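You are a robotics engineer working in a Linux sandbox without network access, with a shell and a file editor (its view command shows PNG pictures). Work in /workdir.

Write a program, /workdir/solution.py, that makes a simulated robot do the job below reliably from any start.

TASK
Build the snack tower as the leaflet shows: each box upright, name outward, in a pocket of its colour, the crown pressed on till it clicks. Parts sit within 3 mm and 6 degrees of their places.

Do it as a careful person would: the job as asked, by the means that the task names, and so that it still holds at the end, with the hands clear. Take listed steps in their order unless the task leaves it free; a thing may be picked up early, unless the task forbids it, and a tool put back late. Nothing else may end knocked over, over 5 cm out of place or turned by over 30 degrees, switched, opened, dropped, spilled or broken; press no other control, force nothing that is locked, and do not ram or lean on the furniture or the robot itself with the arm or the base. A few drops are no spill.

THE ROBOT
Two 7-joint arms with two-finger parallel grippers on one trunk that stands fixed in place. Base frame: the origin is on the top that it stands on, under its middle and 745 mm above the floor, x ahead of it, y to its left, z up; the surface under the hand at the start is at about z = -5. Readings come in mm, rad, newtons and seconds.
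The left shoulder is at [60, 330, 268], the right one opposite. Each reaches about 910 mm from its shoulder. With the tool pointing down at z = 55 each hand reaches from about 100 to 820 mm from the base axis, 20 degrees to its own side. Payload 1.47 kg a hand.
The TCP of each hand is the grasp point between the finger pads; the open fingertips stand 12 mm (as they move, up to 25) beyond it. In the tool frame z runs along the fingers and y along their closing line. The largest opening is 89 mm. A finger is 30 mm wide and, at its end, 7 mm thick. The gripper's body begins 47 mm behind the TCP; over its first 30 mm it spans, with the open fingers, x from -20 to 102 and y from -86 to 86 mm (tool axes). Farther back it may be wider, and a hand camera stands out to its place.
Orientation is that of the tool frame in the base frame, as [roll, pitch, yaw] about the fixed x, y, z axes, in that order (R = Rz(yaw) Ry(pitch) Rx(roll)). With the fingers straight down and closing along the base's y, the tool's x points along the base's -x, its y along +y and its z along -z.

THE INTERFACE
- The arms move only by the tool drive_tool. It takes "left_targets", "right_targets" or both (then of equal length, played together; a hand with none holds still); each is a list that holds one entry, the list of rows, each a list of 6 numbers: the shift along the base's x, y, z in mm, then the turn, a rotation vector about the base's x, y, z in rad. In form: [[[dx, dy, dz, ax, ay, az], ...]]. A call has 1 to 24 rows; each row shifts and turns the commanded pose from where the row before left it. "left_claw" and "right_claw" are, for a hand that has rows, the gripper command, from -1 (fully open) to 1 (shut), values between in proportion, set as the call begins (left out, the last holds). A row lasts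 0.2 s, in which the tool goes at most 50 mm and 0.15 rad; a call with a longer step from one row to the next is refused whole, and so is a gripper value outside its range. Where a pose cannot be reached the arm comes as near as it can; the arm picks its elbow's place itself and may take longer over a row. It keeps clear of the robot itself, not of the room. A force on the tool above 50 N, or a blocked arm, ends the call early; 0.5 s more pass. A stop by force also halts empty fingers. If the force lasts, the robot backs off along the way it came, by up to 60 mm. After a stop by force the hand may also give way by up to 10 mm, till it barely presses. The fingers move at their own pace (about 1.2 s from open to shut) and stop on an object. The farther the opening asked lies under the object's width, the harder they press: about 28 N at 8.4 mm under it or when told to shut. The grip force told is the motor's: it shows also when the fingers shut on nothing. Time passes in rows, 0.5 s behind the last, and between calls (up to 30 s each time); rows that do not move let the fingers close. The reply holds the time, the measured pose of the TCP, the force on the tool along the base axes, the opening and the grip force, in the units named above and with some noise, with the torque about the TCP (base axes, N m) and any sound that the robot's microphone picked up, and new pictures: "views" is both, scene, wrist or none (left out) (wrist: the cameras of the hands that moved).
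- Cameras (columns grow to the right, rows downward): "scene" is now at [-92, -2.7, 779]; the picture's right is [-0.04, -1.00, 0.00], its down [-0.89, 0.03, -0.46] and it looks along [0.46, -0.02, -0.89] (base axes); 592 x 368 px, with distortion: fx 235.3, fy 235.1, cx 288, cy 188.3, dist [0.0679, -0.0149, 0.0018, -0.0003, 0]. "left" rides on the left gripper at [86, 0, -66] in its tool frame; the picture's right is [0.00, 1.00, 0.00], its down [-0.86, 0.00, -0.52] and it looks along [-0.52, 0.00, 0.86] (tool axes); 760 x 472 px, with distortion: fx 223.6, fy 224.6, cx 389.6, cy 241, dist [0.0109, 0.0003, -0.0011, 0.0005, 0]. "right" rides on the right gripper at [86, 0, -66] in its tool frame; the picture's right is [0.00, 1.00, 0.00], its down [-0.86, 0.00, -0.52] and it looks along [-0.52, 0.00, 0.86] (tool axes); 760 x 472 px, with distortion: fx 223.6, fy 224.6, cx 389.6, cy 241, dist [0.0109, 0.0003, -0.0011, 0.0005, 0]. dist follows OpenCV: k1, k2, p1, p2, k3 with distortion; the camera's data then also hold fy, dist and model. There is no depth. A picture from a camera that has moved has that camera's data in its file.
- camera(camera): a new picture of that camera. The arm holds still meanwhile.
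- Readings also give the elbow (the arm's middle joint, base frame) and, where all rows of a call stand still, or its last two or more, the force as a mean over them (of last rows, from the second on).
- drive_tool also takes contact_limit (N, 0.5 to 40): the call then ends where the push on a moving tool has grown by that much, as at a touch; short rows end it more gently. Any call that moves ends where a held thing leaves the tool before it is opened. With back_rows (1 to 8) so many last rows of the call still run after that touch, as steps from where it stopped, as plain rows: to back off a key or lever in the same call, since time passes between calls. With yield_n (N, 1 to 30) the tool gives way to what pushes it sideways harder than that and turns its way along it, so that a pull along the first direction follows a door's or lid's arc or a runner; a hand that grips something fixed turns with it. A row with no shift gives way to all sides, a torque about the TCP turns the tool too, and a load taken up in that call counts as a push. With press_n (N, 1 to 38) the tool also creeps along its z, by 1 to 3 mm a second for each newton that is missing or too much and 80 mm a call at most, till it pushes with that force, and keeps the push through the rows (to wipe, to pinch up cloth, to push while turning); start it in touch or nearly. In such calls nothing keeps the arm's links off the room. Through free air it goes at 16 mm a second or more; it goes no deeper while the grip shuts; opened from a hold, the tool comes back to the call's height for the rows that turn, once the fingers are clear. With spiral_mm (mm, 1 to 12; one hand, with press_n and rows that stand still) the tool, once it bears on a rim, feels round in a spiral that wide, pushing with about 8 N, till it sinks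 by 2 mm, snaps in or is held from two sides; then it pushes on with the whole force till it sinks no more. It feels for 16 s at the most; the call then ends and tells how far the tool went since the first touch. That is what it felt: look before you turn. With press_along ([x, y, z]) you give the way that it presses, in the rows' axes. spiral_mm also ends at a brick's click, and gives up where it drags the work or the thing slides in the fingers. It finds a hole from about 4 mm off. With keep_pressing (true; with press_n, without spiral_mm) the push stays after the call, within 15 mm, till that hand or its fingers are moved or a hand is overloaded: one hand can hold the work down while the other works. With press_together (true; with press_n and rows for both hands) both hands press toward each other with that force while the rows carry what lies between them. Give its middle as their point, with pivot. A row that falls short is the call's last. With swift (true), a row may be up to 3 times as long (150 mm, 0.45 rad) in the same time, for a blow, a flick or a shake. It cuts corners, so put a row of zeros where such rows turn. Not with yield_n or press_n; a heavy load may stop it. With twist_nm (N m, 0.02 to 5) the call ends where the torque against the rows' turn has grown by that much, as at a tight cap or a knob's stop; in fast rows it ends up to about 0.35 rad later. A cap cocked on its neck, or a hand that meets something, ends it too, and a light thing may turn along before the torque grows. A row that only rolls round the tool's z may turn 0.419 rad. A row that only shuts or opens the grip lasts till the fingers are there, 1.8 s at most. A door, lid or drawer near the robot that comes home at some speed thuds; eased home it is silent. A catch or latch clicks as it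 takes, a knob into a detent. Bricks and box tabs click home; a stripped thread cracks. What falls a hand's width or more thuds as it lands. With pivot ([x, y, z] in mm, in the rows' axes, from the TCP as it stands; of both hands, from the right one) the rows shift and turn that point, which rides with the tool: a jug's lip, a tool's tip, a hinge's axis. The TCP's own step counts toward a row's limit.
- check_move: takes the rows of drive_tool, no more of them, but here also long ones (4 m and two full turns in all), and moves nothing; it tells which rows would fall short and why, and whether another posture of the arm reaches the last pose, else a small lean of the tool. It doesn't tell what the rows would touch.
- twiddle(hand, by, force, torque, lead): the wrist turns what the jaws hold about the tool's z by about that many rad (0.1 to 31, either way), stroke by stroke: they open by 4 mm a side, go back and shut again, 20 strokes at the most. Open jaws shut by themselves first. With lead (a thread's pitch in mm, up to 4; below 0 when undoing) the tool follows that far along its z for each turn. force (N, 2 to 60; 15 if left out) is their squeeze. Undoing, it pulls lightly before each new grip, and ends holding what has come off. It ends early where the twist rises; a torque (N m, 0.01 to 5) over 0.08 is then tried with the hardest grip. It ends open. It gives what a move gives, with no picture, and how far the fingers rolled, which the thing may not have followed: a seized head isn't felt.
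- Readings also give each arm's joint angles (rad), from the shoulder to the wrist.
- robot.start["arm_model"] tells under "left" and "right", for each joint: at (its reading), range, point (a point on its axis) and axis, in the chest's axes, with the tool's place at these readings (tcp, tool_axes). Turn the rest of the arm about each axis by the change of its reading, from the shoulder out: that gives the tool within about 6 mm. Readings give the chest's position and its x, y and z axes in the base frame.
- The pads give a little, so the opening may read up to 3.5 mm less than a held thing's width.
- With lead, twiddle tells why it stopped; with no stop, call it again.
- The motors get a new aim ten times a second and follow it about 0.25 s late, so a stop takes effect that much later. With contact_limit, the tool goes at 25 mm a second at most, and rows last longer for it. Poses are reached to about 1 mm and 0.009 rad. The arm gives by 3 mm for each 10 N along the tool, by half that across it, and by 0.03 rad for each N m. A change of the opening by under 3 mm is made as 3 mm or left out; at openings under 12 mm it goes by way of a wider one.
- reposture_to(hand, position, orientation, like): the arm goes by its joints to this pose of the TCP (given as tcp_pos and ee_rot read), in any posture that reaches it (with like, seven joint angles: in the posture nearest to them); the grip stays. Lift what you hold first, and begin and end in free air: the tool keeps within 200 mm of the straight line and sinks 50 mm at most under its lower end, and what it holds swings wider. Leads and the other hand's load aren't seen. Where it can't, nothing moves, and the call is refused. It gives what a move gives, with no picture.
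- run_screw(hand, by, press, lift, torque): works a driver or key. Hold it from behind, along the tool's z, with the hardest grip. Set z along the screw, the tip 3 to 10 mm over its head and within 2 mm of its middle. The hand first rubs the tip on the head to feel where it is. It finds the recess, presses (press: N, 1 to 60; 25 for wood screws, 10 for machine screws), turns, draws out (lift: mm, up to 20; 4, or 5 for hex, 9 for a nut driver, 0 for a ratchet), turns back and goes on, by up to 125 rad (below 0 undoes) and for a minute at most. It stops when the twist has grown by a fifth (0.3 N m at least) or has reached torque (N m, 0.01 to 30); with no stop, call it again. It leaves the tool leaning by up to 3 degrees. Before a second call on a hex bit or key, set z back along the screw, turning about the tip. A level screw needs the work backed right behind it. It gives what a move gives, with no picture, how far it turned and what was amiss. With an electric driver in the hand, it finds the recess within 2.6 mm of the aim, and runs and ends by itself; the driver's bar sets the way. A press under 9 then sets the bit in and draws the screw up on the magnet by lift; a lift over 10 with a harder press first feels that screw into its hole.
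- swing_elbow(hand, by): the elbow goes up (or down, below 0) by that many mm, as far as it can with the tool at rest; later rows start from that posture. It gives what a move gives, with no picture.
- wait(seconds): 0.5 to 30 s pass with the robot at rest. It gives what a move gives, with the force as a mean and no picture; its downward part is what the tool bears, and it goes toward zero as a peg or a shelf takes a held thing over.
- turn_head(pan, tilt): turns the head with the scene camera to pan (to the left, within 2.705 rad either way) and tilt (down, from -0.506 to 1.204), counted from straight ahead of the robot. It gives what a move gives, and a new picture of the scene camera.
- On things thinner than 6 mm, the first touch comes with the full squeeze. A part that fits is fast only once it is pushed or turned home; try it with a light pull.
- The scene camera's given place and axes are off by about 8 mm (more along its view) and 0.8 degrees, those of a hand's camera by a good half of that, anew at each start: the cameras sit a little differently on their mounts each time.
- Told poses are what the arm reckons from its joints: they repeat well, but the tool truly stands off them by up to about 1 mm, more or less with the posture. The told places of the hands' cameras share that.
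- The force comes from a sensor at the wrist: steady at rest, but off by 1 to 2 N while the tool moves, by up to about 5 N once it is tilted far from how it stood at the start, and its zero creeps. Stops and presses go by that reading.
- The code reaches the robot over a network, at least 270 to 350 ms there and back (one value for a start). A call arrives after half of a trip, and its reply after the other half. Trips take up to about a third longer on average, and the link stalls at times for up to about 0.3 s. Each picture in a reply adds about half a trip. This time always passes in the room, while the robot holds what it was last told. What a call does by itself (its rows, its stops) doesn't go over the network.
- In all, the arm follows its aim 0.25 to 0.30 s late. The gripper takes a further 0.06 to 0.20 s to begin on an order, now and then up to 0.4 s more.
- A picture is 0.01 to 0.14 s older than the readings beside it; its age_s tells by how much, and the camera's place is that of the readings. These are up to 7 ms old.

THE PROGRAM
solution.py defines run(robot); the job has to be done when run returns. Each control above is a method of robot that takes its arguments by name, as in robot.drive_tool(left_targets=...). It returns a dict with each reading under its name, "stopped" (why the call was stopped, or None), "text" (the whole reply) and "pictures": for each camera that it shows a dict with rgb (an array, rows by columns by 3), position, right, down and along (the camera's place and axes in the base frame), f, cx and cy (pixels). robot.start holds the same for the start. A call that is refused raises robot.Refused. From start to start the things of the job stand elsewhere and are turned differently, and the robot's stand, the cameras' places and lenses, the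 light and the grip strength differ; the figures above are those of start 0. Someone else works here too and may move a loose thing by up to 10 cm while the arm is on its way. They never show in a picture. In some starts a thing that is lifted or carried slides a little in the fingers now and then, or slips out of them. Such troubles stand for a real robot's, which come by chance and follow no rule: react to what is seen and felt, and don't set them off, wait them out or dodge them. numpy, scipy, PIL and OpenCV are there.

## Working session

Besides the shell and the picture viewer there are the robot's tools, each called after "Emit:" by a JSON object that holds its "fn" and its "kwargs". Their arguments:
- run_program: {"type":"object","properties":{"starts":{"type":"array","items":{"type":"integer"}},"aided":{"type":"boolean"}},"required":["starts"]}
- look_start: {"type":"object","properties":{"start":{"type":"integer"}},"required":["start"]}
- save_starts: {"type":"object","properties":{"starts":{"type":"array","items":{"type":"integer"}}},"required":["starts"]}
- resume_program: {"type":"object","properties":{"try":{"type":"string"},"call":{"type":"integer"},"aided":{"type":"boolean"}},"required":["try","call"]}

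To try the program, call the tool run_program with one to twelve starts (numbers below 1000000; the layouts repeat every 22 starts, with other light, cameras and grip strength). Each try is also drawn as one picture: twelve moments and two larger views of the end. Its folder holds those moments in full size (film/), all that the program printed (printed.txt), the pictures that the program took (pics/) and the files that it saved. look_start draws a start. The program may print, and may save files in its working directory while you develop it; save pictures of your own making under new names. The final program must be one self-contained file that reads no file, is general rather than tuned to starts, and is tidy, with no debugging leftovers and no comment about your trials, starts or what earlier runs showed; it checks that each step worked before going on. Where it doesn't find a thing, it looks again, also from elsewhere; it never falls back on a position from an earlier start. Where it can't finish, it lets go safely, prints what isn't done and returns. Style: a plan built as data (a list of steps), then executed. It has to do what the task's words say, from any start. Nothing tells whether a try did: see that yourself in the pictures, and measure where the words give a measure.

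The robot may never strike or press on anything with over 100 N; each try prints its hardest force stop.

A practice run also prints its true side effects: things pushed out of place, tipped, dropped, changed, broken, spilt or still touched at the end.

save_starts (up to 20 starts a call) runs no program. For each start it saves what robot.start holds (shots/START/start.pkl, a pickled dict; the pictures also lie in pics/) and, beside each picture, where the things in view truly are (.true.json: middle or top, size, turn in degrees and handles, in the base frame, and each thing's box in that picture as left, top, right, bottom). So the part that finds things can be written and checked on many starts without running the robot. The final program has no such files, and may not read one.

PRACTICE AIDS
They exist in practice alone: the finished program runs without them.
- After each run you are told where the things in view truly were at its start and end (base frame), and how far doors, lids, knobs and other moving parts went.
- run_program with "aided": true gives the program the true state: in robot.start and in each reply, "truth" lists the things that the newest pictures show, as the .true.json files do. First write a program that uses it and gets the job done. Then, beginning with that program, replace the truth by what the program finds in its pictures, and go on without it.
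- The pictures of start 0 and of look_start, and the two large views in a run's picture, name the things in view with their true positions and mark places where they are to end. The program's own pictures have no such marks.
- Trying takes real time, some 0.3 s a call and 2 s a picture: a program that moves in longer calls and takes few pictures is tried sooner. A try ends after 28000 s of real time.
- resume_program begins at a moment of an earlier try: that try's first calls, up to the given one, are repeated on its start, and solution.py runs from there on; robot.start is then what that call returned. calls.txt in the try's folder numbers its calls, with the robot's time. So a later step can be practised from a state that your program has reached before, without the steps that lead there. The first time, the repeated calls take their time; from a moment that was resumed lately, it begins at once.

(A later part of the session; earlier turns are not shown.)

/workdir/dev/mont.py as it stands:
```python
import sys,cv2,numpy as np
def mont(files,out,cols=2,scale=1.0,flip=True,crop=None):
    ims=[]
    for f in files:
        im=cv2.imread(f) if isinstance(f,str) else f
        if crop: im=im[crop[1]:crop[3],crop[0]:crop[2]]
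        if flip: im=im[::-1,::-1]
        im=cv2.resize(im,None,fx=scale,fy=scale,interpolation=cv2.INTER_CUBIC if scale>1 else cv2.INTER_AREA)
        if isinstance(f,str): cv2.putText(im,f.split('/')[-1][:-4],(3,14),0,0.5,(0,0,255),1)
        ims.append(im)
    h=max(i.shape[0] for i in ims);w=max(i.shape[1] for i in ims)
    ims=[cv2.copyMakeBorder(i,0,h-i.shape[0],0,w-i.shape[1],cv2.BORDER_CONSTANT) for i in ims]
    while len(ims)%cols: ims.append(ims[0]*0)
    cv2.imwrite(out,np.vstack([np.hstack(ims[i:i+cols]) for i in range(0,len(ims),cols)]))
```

```bash
cd /workdir && cat src/70_arms.py src/80_builder.py dev/hook.py dev/ed.py
```

```text
# ---------------------------------------------------------------- driving the robot

class Setback(Exception):
    """Something went wrong that another attempt may mend."""


class OutOfReach(Setback):
    """The robot cannot make a move that the planner took for possible."""


class Rig:
    """The robot with its latest readings."""

    def __init__(self, robot):
        self.robot, self.reply, self.clicks = robot, robot.start, 0
        self.arms = {side: Arm(self, side) for side in SIDES}

    def call(self, control, **arguments):
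        try:
            reply = getattr(self.robot, control)(**arguments)
        except self.robot.Refused as refusal:
            raise OutOfReach(f"{control} was refused: {refusal}") from None
        if "left_tcp_pos" in reply:
            self.reply = reply
        self.clicks += any(word in str(reply.get("heard")) for word in ("snap", "click"))
        return reply


class Arm:
    """One arm.  load: the thing in its hand, at the pose held in the tool's frame.
    way_out: the pose in free air from which the hand has come down.
    aim: the place that the TCP was last told to take."""

    def __init__(self, rig, side):
        self.rig, self.side, self.lens = rig, side, Lens()
        self.load = self.held = self.way_out = None
        self.aim = self.reading("tcp_pos")

    def reading(self, name):
        return np.array(self.rig.reply[f"{self.side}_{name}"], float)

    @property
    def tool(self):
        rotation = Rotation.from_euler("xyz", self.reading("ee_rot"))
        return frame(self.reading("tcp_pos"), rotation.as_matrix())

    @property
    def joints(self):
        return self.reading("joint angles")

    @property
    def gap(self):
        return float(self.reading("finger_gap").clip(0, 89))

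    @property
    def other(self):
        return self.rig.arms[SIDES[self.side == SIDES[0]]]

    def is_gripping(self):
        return self.gap > 1.5 and self.reading("grasp_force") > 3

    def act(self, control, aim, **arguments):
        """Makes a call that moves this arm; tells whether it was stopped on the way."""
        stopped = self.rig.call(control, **arguments)["stopped"]
        way, reached = unit(aim - self.aim), self.reading("tcp_pos")
        self.aim = self.aim + way * (way @ (reached - self.aim)) if stopped else aim
        if stopped and length(self.aim - reached) > 5:
            self.aim = reached
        if self.load and not self.is_gripping():
            thing, self.load = self.load, None
            thing.pose, thing.last_place = None, (self.tool @ self.held)[:3, 3]
            raise Setback(f"the {thing.name} slipped out of the hand")
        return bool(stopped)

    def drive(self, rows, **options):
        for first in range(0, len(rows), 24):
            part = np.array(rows[first:first + 24], float)
            options[f"{self.side}_targets"] = [part.tolist()]
            if self.act("drive_tool", self.aim + part[:, :3].sum(0), **options):
                return True
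        return False

    def rows_to(self, pose, pace):
        twist = twist_between(frame(self.aim, self.tool[:3, :3]), pose)
        count = int(max(length(twist[:3]) / pace, length(twist[3:]) / 0.1)) + 1
        return [twist / count] * count

    def check_reach(self, pose):
        rows = {f"{self.side}_targets": [np.array(self.rows_to(pose, 30)[:24]).tolist()]}
        verdict = self.rig.call("check_move", **rows)["text"]
        if "would fall short" in verdict:
            raise OutOfReach(verdict)

    def glide(self, pose, pace=30):
        """Moves straight to a pose through free air, so many mm in a row."""
        if self.drive(self.rows_to(pose, pace)) or apart(self.tool, pose)[0] > 6:
            raise OutOfReach(f"the {self.side} hand did not get where it was sent")

    def feel(self, pose, pace, limit=5):
        """Moves slowly to a pose; tells whether it ended at a touch."""
        return self.drive(self.rows_to(pose, pace), contact_limit=limit)

    def withdraw(self):
        pose, self.way_out = self.way_out, None
        if pose is not None:
            try:
                self.drive(self.rows_to(pose, 20))
            except Setback:
                self.drive(self.rows_to(pose, 20))
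                raise

    def go(self, joints):
        """Moves straight in its joints, in stages if the tool would swing wide."""
        change = abs(joints - self.joints).max()
        tools = arm_at(self.side, np.linspace(self.joints, joints, 21))[0]
        track = tools[:, :3, 3]
        if change < 0.02:
            return
        if (length(track - np.linspace(track[0], track[-1], 21)).max() < 150
                and track[:, 2].min() > track[[0, -1], 2].min() - 35):
            angles = Rotation.from_matrix(tools[-1, :3, :3]).as_euler("xyz")
            try:
                stopped = self.act("reposture_to", track[-1], hand=self.side, like=joints.tolist(),
                                   position=track[-1].tolist(), orientation=angles.tolist())
            except OutOfReach:
                if change < 0.5:
                    return self.glide(tools[-1])
            else:
                if stopped:
                    raise OutOfReach(f"the {self.side} arm was stopped on its way")
                return
        self.go((self.joints + joints) / 2)
        if abs(joints - self.joints).max() > 0.8 * change:
            raise OutOfReach(f"the {self.side} arm does not take the posture asked")
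        self.go(joints)

    def set_gap(self, gap):
        claw = float(np.clip(1 - gap / 44.5, -1, 1))
        self.drive([np.zeros(6)], **{f"{self.side}_claw": claw})

    def look(self):
        self.drive([np.zeros(6)], views="wrist")
        balls = np.r_[TRUNK_BALLS, arm_at(self.side, self.joints)[1][:8],
                      robot_balls(self.other.side, self.other.joints)]
        return View(self.rig.reply["pictures"][self.side], self.lens, self.tool, self.gap, balls)


# ---------------------------------------------------------------- doing the job

SURVEY = [("left", 400, 330, 180), ("left", 330, 130, -140), ("left", 430, 40, -70),
          ("left", 400, 200, 25), ("right", 270, -610, 150), ("right", 450, -330, 180),
          ("right", 330, -130, 140), ("right", 450, -480, 20)]


class Builder:
    """Carries out the steps of the plan."""

    def __init__(self, robot):
        self.rig, self.scene = Rig(robot), Scene()
        self.planner = Planner(self.scene)
        self.origin = None

    def travel(self, arm, joints):
        """Takes an arm to a posture through free air, with the other arm out of the way."""
        if joints is not PARKED[arm.side]:
            self.park(arm.other)
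        arm.withdraw()
        hand = hand_balls(round(arm.gap))
        if arm.load:
            hand = np.r_[hand, carried_balls(arm.held, arm.load.shape.beads)]
        route = find_route(Space(self.scene, [arm.load]), arm.side, arm.joints, joints, hand,
                           robot_balls(arm.other.side, arm.other.joints))
        if route is None:
            raise OutOfReach(f"there is no clear way for the {arm.side} arm")
        for posture in route:
            arm.go(posture)

    def park(self, arm):
        if abs(arm.joints - PARKED[arm.side]).max() > 0.2:
            self.travel(arm, PARKED[arm.side])

    def survey_views(self, shifts):
        views = []
        for side, x, y, heading in SURVEY:
            arm, tool = self.rig.arms[side], frame((x, y, 320), turn(2, heading * DEG) @ DOWN)
            self.travel(arm, joints_for(side, tool))
            if arm.gap < 85:
                arm.set_gap(89)
            for shift in shifts:
                if shift:
                    arm.glide(tool @ frame(shift * Y))
                views.append(arm.look())
        return views

    def views_around(self, point, count):
        views, first = [], CHANCE.uniform(0, 2 * np.pi)
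        for heading in first + 2 * np.pi * spread(count, 1):
            for side, joints in self.planner.lookouts(point, heading):
                with suppress(OutOfReach):
                    self.travel(self.rig.arms[side], joints)
                    views.append(self.rig.arms[side].look())
                    break
        return views

    def find(self, thing):
        """Looks for a thing around where it was last seen, then all over the table."""
        scene, thing.pose = self.scene, None
        if thing.last_place is not None:
            point = np.r_[thing.last_place[:2], scene.table]
            spots = scene.spots()
            scene.search(thing, self.views_around(point, 3), spots[length(spots - point) < 220])
        if thing.pose is None:
            scene.search(thing, self.survey_views([0]), scene.spots())
        if thing.pose is None:
            raise Setback(f"the {thing.name} is nowhere to be seen")

    @contextmanager
    def visit(self, arm, station):
        """Brings the arm over a station; one that proves out of reach is not planned again."""
        try:
            self.travel(arm, station.joints)
            arm.check_reach(station.tool)
            arm.way_out = arm.tool
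            yield
        except OutOfReach:
            self.planner.failures.append((arm.side, station.tool))
            raise

    def take(self, arm, thing, grip, station):
        """Closes the hand on a thing, looking at it on the way down."""
        scene, views = self.scene, []
        with self.visit(arm, station):
            arm.set_gap(station.opening)
            for distance in (35, 0):
                views.append(arm.look())
                if not scene.track(thing, views[-1:], facing=True):
                    thing.pose = None
                if scene.review(views[-1], [thing]) or thing.pose is None:
                    raise Setback("a part is no longer where it was")
                tool = thing.pose @ grip.tool
                if not is_near(tool, station.tool, 6, 10):
                    raise Setback(f"the {thing.name} stands otherwise than it did")
                if distance:
                    arm.glide(frame(distance * station.way) @ tool)
                elif arm.feel(tool, 5) and not is_near(arm.tool, tool, 3, 3):
                    raise OutOfReach(f"the hand met something beside the {thing.name}")
            arm.way_out = frame(HOVER * station.way) @ tool
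            arm.set_gap(grip.width - thing.kind.squeeze)
            if not arm.is_gripping() or abs(arm.gap - grip.width) > 5:
                arm.set_gap(station.opening)
                thing.pose = None
                raise Setback(f"the hand missed the {thing.name}")
            offset = (inverse(arm.tool) @ tool)[:3, 3] * (1, 0, 1)
            arm.load, arm.held, self.origin = thing, frame(offset) @ inverse(grip.tool), thing.pose

    def sight(self, arm, site):
        """Sees how the load sits in the hand, and returns the pose that it is to have."""
        scene, thing, view = self.scene, arm.load, arm.look()
        held = scene.track_in_hand(thing, view, arm.held)
        if held is None:
            raise Setback(f"the {thing.name} has shifted in the hand")
        arm.held = held
        if site.seat is None:
            return site.pose
        under = scene.the(site.seat.step.sighted_by)
        if not scene.track(under, [view], loose(1, 1)):
            scene.doubt(scene.the("base"))
            raise Setback(f"the {under.name} is no longer where it was")
        return scene.seat_pose(site.seat)

    def lower(self, arm, site):
        """Lowers the load until it rests; tells whether it went all the way down."""
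        sinks = arm.load.kind.sinks if site.seat or arm.load.name == "topper" else 2
        goal = self.sight(arm, site)
        arm.feel(frame((sinks + 6) * Z) @ goal @ inverse(arm.held), 5)
        for attempt in range(3):
            tool = self.sight(arm, site) @ inverse(arm.held)
            if length(tool[:2, 3] - arm.aim[:2]) > 0.3:
                arm.glide(frame(np.r_[tool[:2, 3], arm.aim[2]], tool[:3, :3]))
            arm.feel(frame(-1.5 * Z) @ tool, 2, 4)
            if attempt and arm.tool[2, 3] > tool[2, 3] + 3.5:
                arm.drive([np.zeros(6)] * 3, press_n=8, spiral_mm=4, press_along=[0, 0, -1])
                arm.aim = arm.tool[:3, 3]
            if arm.tool[2, 3] < tool[2, 3] + 3.5:
                return True
            arm.glide(frame((sinks + 6) * Z) @ tool)
        return False

    def let_go(self, arm, station):
        thing, arm.load = arm.load, None
        self.scene.move(thing, arm.tool @ arm.held)
        arm.way_out = frame(arm.aim + HOVER * station.way, arm.tool[:3, :3])
        arm.set_gap(station.opening)
        arm.withdraw()

    def put(self, arm, site, station):
        """Sets the load down at a site and checks that it stands there."""
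        scene, thing = self.scene, arm.load
        with self.visit(arm, station):
            if not self.lower(arm, site):
                raise OutOfReach(f"the {thing.name} does not go down")
            self.let_go(arm, station)
        goal = site.pose if site.seat is None else scene.seat_pose(site.seat)
        scene.move(thing, goal)
        if not scene.track(thing, [arm.look()]):
            thing.pose = None
            raise Setback(f"the {thing.name} did not stay where it was put")
        if site.seat and scene.is_seated(thing, site.seat):
            thing.parent, thing.seat = scene.the(site.seat.step.on), site.seat

    def carry(self, move):
        if move is None:
            self.planner.failures.clear()
            raise Setback("no hand can get at the part")
        arm = self.rig.arms[move.side]
        self.take(arm, move.source.thing, move.grip, move.pick)
        self.put(arm, move.goal, move.place)

    def set_aside(self, arm):
        """Puts the load back where it came from, or else on a free spot."""
        thing, grips = arm.load, [Grip(inverse(arm.held), arm.gap + 2, 0)]
        self.scene.move(thing, self.origin)
        origin, _ = self.planner.sites(thing, grips=grips)
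        others = self.planner.free_sites(origin, [arm.side], self.origin[:3, 3], thing.kind.rests)
        for site in chain([origin], *others):
            if np.isfinite(site.least_costs[0]) and site.station(arm.side, 0):
                return self.put(arm, site, site.station(arm.side, 0))
        raise Setback(f"there is no place to put the {thing.name} down")

    def recover(self):
        """Empties the hands and finds what is missing."""
        for arm in self.rig.arms.values():
            arm.withdraw()
            if arm.load:
                self.set_aside(arm)
        for thing in self.scene.things:
            if thing.pose is None or not thing.faced:
                self.find(thing)

    def survey(self):
        self.scene.read_survey(self.survey_views([0, 40]))

    def stand(self, step):
        """Slides the base clear of the robot if need be, and chooses its front."""
        scene, base = self.scene, self.scene.the(step.part)
        move = self.planner.base_shift()
        if move:
            arm = self.rig.arms[move.side]
            self.take(arm, base, move.grip, move.pick)
            tool = move.goal.pose @ inverse(arm.held)
            arm.glide(frame(6 * Z) @ arm.tool)
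            arm.feel(frame(6 * Z) @ tool, 5)
            arm.feel(frame(-4 * Z) @ arm.tool, 2, 10)
            self.let_go(arm, move.place)
            if not scene.track(base, [arm.look()]):
                base.pose = None
            if base.pose is None or self.planner.base_shift():
                raise Setback("the base did not come to stand clear of the robot")
        scene.move(base, self.planner.base_front())

    def fit(self, step):
        """Brings all parts of a kind into their seats."""
        for _ in range(16):
            things = [thing for thing in self.scene.named(step.part) if thing.seat is None]
            if not things:
                return
            taken = [thing.seat for thing in self.scene.things]
            seats = [Seat(step, turned) for turned in step.turns if Seat(step, turned) not in taken]
            self.carry(self.planner.next_move(things, seats))
        raise Setback(f"the {step.part} does not come to sit right")

    def press(self, step):
        """Presses on the part with shut fingers until it clicks."""
        thing = self.scene.the(step.part)
        top = thing.shape.points[:, 2].max()
        site, _ = self.planner.sites(thing, grips=grips_at(top * Z, ALL_ROUND, 0, depth=-4, most=0))
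        move = self.planner.best_move([(site, site)])
        arm = self.rig.arms[move.side]
        with self.visit(arm, move.pick):
            arm.set_gap(0)
            arm.glide(thing.pose @ move.grip.tool)
            rest = arm.reading("ft_force")[2]
            for _ in range(16):
                if self.rig.clicks or arm.reading("ft_force")[2] - rest > 40:
                    break
                arm.drive([np.r_[-1.5 * Z, 0, 0, 0]])
            arm.withdraw()
        if not self.rig.clicks:
            raise Setback(f"the {thing.name} did not click")

    def inspect(self, step):
        self.views_around(self.scene.the(step.part).pose[:3, 3] + 40 * Z, 3)

    def do(self, step):
        for _ in range(8):
            try:
                self.recover()
                getattr(self, step.action)(step)
                return True
            except Setback as setback:
                print(f"{step.action} {step.part}: {setback}")
        return False


def run(robot):
    builder = Builder(robot)
    builder.survey()
    for step in PLAN:
        if not builder.do(step):
            print("Not done:", step)
            break


# ---- dev hooks
import pickle as _pk, time as _tm, traceback as _tb, sys as _sys
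np.set_printoptions(suppress=True, precision=1, linewidth=170)
_LOG=[];_B=[];_F=[]
def _p(*a):
    if not _F:_F.append(open('trace.txt','w'))
    print(*a,file=_F[0],flush=True)
_print=print
def print(*a,**k):
    _print(*a,**k)
    if 'file' not in k:_p('!!',*a)
def _tw(a,b,axes=np.eye(4)):
    t=twist_between(a,b);R=axes[:3,:3];return np.r_[t[:3]@R,t[3:]@R/DEG].round(1)
def _state():
    b=_B[0];sc=b.scene;ix=lambda t:None if t is None else sc.things.index(t)
    return dict(table=sc.table,things=[dict(vars(t),kind=None,shape=None,parent=ix(t.parent),seat=t.seat and (PLAN.index(t.seat.step),t.seat.turned)) for t in sc.things],
      arms={s:dict(error=a.lens.error,white=a.lens.white,load=ix(a.load),held=a.held,way_out=a.way_out) for s,a in b.rig.arms.items()},call=_N[0],clicks=b.rig.clicks)
_N=[0]
def _wrap(cls,name,after=None,before=None):
    f=getattr(cls,name)
    def g(*a,**k):
        c=before(*a,**k) if before else None
        try:r=f(*a,**k)
        except OutOfReach as e:
            if name=='call':_p('   REFUSED',_N[0],str(e)[-50:],k.get('hand'),np.round(k.get('position',0)),np.round(k.get('like',0),2).tolist(),'from',a[0].arms[k.get('hand','left')].joints.round(2).tolist())
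            raise
        if after:after(r,c,*a,**k)
        return r
    setattr(cls,name,g)
def _call(r,c,s,control,**k):
    if r.get('stopped') and 'changed by as much' not in r['stopped'] or r.get('heard'):_p('   call',_N[0],control,r.get('stopped'),r.get('heard'))
    if 'spiral_mm' in k:_p('   SPIRAL',_N[0],[l for l in r['text'].split('\n') if not l.startswith(('left_','right_','chest','head','time','left j','right j'))][:3])
    if control=='reposture_to' and abs(s.arms[k['hand']].joints-k['like']).max()>.25:_p('   POSTURE',_N[0],np.round(k['like'],2).tolist(),s.arms[k['hand']].joints.round(2).tolist())
def _count(*a,**k):_N[0]+=1
_wrap(Rig,'call',_call,_count)
def _look(v,c,a):
    pic=a.rig.reply['pictures'][a.side]
    _LOG.append(dict(side=a.side,pic={k:x for k,x in pic.items() if k!='rgb'},tool=v.tool,gap=a.gap,balls=v.balls,state=_state(),truth=a.rig.reply.get('truth'),by=_sys._getframe(2).f_code.co_name));v.n=len(_LOG)-1
_wrap(Arm,'look',_look)
def _track(r,c,s,t,views,*a,**k):
    f=s.finding;_LOG[views[-1].n].setdefault('tracked',[]).append((s.things.index(t),c,f.pose))
    _p('   track',t.name,[v.n for v in views],'OK' if r else 'LOST','m%.2f q%.2f s%.2f w%d'%(f.merit,f.quality,f.support,f.weight),_tw(c,f.pose,views[-1].tool))
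_wrap(Scene,'track',_track,lambda s,t,*a,**k:t.pose)
def _carry(s,m):
    if m:
        ln=lambda s:round(np.degrees(np.arccos(-s.tool[2,2].clip(-1,1))))
        _p('MOVE call %d t%d %s %s %s c%.0f w%d g%d lean %d/%d'%(_N[0],s.rig.reply['time'],m.source.thing.name,m.side,m.goal.seat.turned if m.goal.seat else 'RELAY',m.cost,m.grip.width,m.grip.cost,ln(m.pick),ln(m.place)),m.source.pose[:3,3],m.goal.pose[:3,3]);_ST[_N[0]]=_state()
_ST={}
_wrap(Builder,'carry',None,_carry)
_wrap(Builder,'take',lambda r,c,s,a,t,g,st:_p('   held gap %.1f F %.1f'%(a.gap,a.reading('grasp_force')),_tw(inverse(g.tool),a.held)))
_wrap(Arm,'feel',lambda r,c,a,p,*x,**k:_p('   feel',x,r,_tw(p,a.tool),a.reading('ft_force')))
_wrap(Builder,'__init__',lambda r,c,s,*a:_B.insert(0,s))
_run=run
def run(robot):
    t0=_tm.time()
    try:_run(robot)
    except Exception:print(_tb.format_exc())
    finally:
        sc=_B[0].scene
        _pk.dump(dict(views=_LOG,states=_ST,end=_state(),clutter=sc.clutter.data,spots=sc.table_spots),open('log.pkl','wb'))
        print('END real %d cpu %d sim %d calls %d pics %d'%(_tm.time()-t0,_tm.process_time(),_B[0].rig.reply['time'],_N[0],len(_LOG)))
def sub(p,*pairs):
    """pairs: old,new ; old may be (from,upto) marks"""
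    p=p if p[0]=='/' else '/workdir/src/'+p;s=open(p).read()
    for a,b in zip(pairs[::2],pairs[1::2]):
        if isinstance(a,tuple):
            i=s.index(a[0]);j=s.index(a[1],i+1) if a[1] else len(s);s=s[:i]+b+s[j:]
        else:
            assert s.count(a)==1,(a,s.count(a));s=s.replace(a,b)
    open(p,'w').write(s)
```

```bash
cd /workdir && cat dev/d.py dev/p1.py dev/t10.py; ls runs/016_start0 runs/016_start0/film | head -60
```

```text
import pickle,time,sys
from sol import *
from mont import mont
np.set_printoptions(suppress=True,precision=2,linewidth=170)
def toolof(r,s): return frame(r[s+'_tcp_pos'],Rotation.from_euler('xyz',r[s+'_ee_rot']).as_matrix())
def views_of(log,lenses):
    V=[]
    for l in log:
        s=l.get('side','left')
        if s+'_tcp_pos' in l.get('reply',{}): t,g=toolof(l['reply'],s),l['reply'][s+'_finger_gap']
        elif 'pos' in l: t,g=frame(l['pos'],Rotation.from_euler('xyz',l['rot']).as_matrix()),l.get('gap',89)
        else: t,g=frame(l['pic']['position'],np.array([l['pic'][k] for k in ('right','down','along')]).T)@inverse(frame((86.7,.2,-65.8),np.array([[0,1,0],[-.857,0,-.515],[-.515,0,.857]]).T)),89
        balls=TRUNK_BALLS
        if s+'_tcp_pos' in l.get('reply',{}):
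            for a in SIDES:
                T,b=arm_at(a,np.array(l['reply'][a+'_joint angles']));balls=np.r_[balls,b[:8]] if a==s else np.r_[balls,b,carried_balls(T,hand_balls(89)[-14:])]
        v=View(l['pic'],lenses[s],t,g,balls);v.side=s;V.append(v)
    return V
def truepose(t):
    T=frame([*t['centre'][:2],t['foot_top_z'][0]],turn(2,t['yaw']*DEG))
    return T@frame((0,6.2,0)) if 'hoop' in t['name'] else T
def overlay(v,shape,pose,bodies=[],S=400,r=None,text=''):
    e=EdgeSearch(v,shape,pose,2,bodies)
    uv=v.project(carried(pose,shape.edges[:,:3]))[0].clip(0,v.size);ctr=(uv.max(0)+uv.min(0))/2;r=r or (uv.max(0)-uv.min(0)).max()/2+10;k=S/(2*r)
    M=np.array([[-k,0,S/2+k*ctr[0]],[0,-k,S/2+k*ctr[1]]])
    im=cv2.warpAffine(v.rgb[:,:,::-1].copy(),M,(S,S),flags=cv2.INTER_CUBIC)
    if e.count:
        pl,w=e.nearest(np.zeros(e.count),.8)
        for q,ww in zip(e.pixels@M[:,:2].T+M[:,2],w): cv2.circle(im,(int(round(q[0])),int(round(q[1]))),1,(255,255,0) if ww>.4 else (0,0,255),-1)
    cv2.putText(im,text,(3,14),0,.5,(0,0,255),1)
    return im
def xyzw(T): return np.r_[T[:3,3],np.degrees(np.arctan2(T[1,0],T[0,0])),np.degrees(np.arccos(np.clip(T[2,2],-1,1)))].round(1)
def lens0():
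    L={'left':Lens(),'right':Lens()};c=pickle.load(open('c0.pkl','rb'))[2];L['left'].shift(np.r_[c[:3],c[3:]/100]);return L
def ortho(v,o,ex,ey,w,h,k,step=10):
    U,W=np.meshgrid((np.arange(int(w*k))-w*k/2)/k,(h*k-np.arange(int(h*k)))/k)
    P=np.array(o)+U[...,None]*np.array(ex)+W[...,None]*np.array(ey)
    im=cv2.remap(v.rgb[:,:,::-1].copy(),v.project(P)[0].astype(np.float32),None,cv2.INTER_CUBIC);ov=im.copy()
    if step:
        for z in range(0,int(h),step): cv2.line(ov,(0,int((h-z)*k)),(im.shape[1],int((h-z)*k)),(255,255,0),1)
        for x in range(-int(w/2)//step*step,int(w/2)+1,step): cv2.line(ov,(int((x+w/2)*k),0),(int((x+w/2)*k),im.shape[0]),(255,255,0) if x else (0,0,255),1)
    return cv2.addWeighted(im,.65,ov,.35,0)
PAL=np.array([(0,0,0),(200,200,200),(255,128,0),(0,255,255),(0,160,0),(255,150,180),(160,0,120),(150,150,255),(120,0,255),(0,100,180),(255,255,255)],np.uint8)
def load(n):
    log=pickle.load(open(f'surv/{n}.pkl','rb'));L={'left':Lens(),'right':Lens()};V=views_of(log,L);E,P,names=pickle.load(open('cal.pkl','rb'))[n]
    for s in L:L[s].shift(E[s]);L[s].balance([v for v in V if v.side==s])
    return log,L,V,P,names
NM={'tower base':'base','tower drum':'drum','upper tier':'tier','wafer snack box':'yellow box','cracker snack box':'green box','coconut snack box':'purple box','large ribbon hoop':'large hoop','small ribbon hoop':'small hoop'}
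def mapof(sc,k=.42,text=''):
    im=np.full((int(1100*k),int(1800*k),3),255,np.uint8);px=lambda P:np.c_[(1000-P[:,1])*k,(900-P[:,0])*k].astype(int)
    C=sc.clutter.data;C=C[np.argsort(C[:,2])];col=cv2.applyColorMap((C[:,2]/450*255).clip(0,255).astype(np.uint8)[:,None],cv2.COLORMAP_JET)[:,0]
    for p,c in zip(px(C),col):cv2.circle(im,tuple(map(int,p)),1,tuple(map(int,c)),-1)
    for p in px(TRUNK.data[::5]):cv2.circle(im,tuple(map(int,p)),0,(0,0,0),-1)
    for t in sc.known():
        for p,c in zip(px(carried(t.pose,t.shape.patches[:,:3])),t.shape.patches[:,6].astype(int)):
            if c<10:cv2.circle(im,tuple(map(int,p)),0,tuple(int(x*.85) for x in PAL[c]),-1)
    cv2.putText(im,text,(5,25),0,.8,(0,0,0),2);im[-1]=0;im[:,-1]=0
    return im

def scene_of(n):
    sc=Scene();sc.table,P,C=pickle.load(open(f'surv/things{n}.pkl','rb'));sc.clutter=cKDTree(C)
    for t,p in zip(sc.things,P):sc.move(t,p)
    sc.map_table();return sc
import glob
class Run:
    def __init__(s,name):
        s.dir=glob.glob(f'/workdir/runs/{name}')[0];s.log=pickle.load(open(s.dir+'/log.pkl','rb'));s.V=s.log['views']
        s.files=sorted([f for f in glob.glob(s.dir+'/pics/*.png') if not f.split('/')[-1].startswith('000')],key=lambda f:int(f.split('/')[-1].split('_')[0]))
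        s.L={a:Lens() for a in SIDES}
        for a in SIDES:e=s.log['end']['arms'][a];s.L[a].shift(e['error']);s.L[a].white=e['white']
    def view(s,n):
        l=s.V[n];v=View(dict(l['pic'],rgb=cv2.imread(s.files[n])[:,:,::-1]),s.L[l['side']],l['tool'],l['gap'],l['balls']);v.n=n;v.side=l['side'];return v
    def scene(s,n):
        st=s.log['end'] if n is None else s.V[n]['state'];sc=Scene();sc.table=st['table'];sc.clutter=cKDTree(s.log['clutter']);sc.table_spots=s.log['spots']
        for t,d in zip(sc.things,st['things']):
            for k,x in d.items():
                if k=='parent':t.parent=None if x is None else sc.things[x]
                elif k=='seat':t.seat=x and Seat(PLAN[x[0]],x[1])
                elif k not in('kind','shape'):setattr(t,k,x)
        return sc
    def show(s,n,k=0,S=380,**kw):
        sc=s.scene(n);i,a,b=s.V[n]['tracked'][k];t=sc.things[i]
        return overlay(s.view(n),t.shape,b,sc.bodies([t]),S,text=f'{n} {t.name}',**kw)
from d import *
def desc(m):
    ln=lambda s:round(np.degrees(np.arccos(-s.tool[2,2].clip(-1,1))));i=[g is m.grip for g in m.source.grips].index(True)
    return '%s %s%s c%.0f w%d g%d lean %d/%d room %.0f/%.0f'%(m.source.thing.name[:7],m.side[0],'' if m.goal.seat else ' RELAY',m.cost,m.grip.width,m.grip.cost,ln(m.pick),ln(m.place),m.source.entry(i)[0],m.goal.entry(i)[0])
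for n in map(int,sys.argv[1:]):
    sc=scene_of(n);pl=Planner(sc);t0=time.time();o=[];b=sc.the('base');sides='';q=dict(PARKED);vias=0
    d=(b.pose[:3,3]-SHOULDERS['right'])*(1,1,0)
    if length(d)<222: sc.move(b,frame(unit(d)*(222-length(d)))@b.pose)
    k=np.argmax([(b.pose@spin(k*np.pi/2))[0,1] for k in range(4)]);b.pose=b.pose@spin(k*np.pi/2)
    for st in PLAN:
        if st.action!='fit':continue
        for it in range(10):
            th=[t for t in sc.named(st.part) if t.parent is None]
            if not th:break
            seats=[(st,a) for a in st.turns if (st,a) not in [t.seat for t in sc.things]]
            m=pl.next_move(th,seats)
            if m is None:
                o.append('FAIL %s %s'%(st.part,th[0].pose[:2,3].round()));t=th[0];sc.move(t,sc.seat_pose(seats[0]));t.parent=sc.the(st.on);t.seat=seats[0];continue
            t=m.source.thing;sides+=m.side[0]
            hand=hand_balls(round(m.pick.opening))
            r1=find_route(Space(sc),m.side,q[m.side],m.pick.joints,hand,pl.idle_balls[m.side])
            r2=find_route(Space(sc,[t]),m.side,m.pick.joints,m.place.joints,np.r_[hand,carried_balls(inverse(m.grip.tool),t.shape.beads)],pl.idle_balls[m.side]);q=dict(PARKED);q[m.side]=m.place.joints
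            if r1 is None or r2 is None:o.append('NOROUTE %s %d'%(t.name,r1 is None))
            else: vias+=len(r1)+len(r2)-2
            if m.cost>14 or not m.goal.seat:o.append(desc(m))
            sc.move(t,m.goal.pose)
            if m.goal.seat:t.parent=sc.the(st.on);t.seat=m.goal.seat
    print(n,round(time.time()-t0),sides,vias,' | '.join(o),flush=True)
from d import *
for n in map(int,sys.argv[1:]):
    log=pickle.load(open(f'surv/{n}.pkl','rb'));L={'left':Lens(),'right':Lens()};V=views_of(log,L);t0=time.time()
    V=[V[i+j+k] for i in (2,6,10,14) for j in (0,1) for k in (0,2)]
    sc=Scene();o=[];det=sc.detect
    def detect(name,*a):
        det(name,*a);F=sc.findings;good=[f for f in F if f.merit>1.1]or F[:1];bad=[f for f in F if f.merit<=1.1]
        o.append(name[:3]+' '+'/'.join('%d,%d'%(100*f.quality,100*f.support) for f in good[-1:]+bad[:1]))
    sc.detect=detect;sc.read_survey(V);f=sc.findings[0];o.append('top %d,%d'%(100*f.quality,100*f.support))
    for t in log[0]['reply']['truth']:
        if t['name'] not in NM:continue
        th=[x for x in sc.named(NM[t['name']]) if x.pose is not None];m=90 if 'box' not in t['name'] and 'hoop' not in t['name'] else 360
        d,a=min([apart(x.pose,truepose(t)) for x in th]+[(999,0)]);a=abs((a/DEG+m/2)%m-m/2)
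        if d>3 or a>4:o.append('BAD %s %d %d'%(t['name'],d,a))
    print(n,' | '.join(o),round(time.time()-t0),[t.name for t in sc.things if t.pose is None],[t.name for t in sc.things if not t.faced],flush=True)
    pickle.dump((sc.table,[t.pose for t in sc.things],sc.clutter.data),open(f'surv/things{n}.pkl','wb'));cv2.imwrite(f'/tmp/m{n}.png',mapof(sc,text=str(n)))
runs/016_start0:
calls.txt
film
film.png
log.pkl
pics
printed.txt
solution.py
trace.txt

runs/016_start0/film:
00_0s.png
01_31s.png
02_97s.png
03_125s.png
04_163s.png
05_208s.png
06_290s.png
07_358s.png
08_443s.png
09_550s.png
10_755s.png
11_853s.png
```

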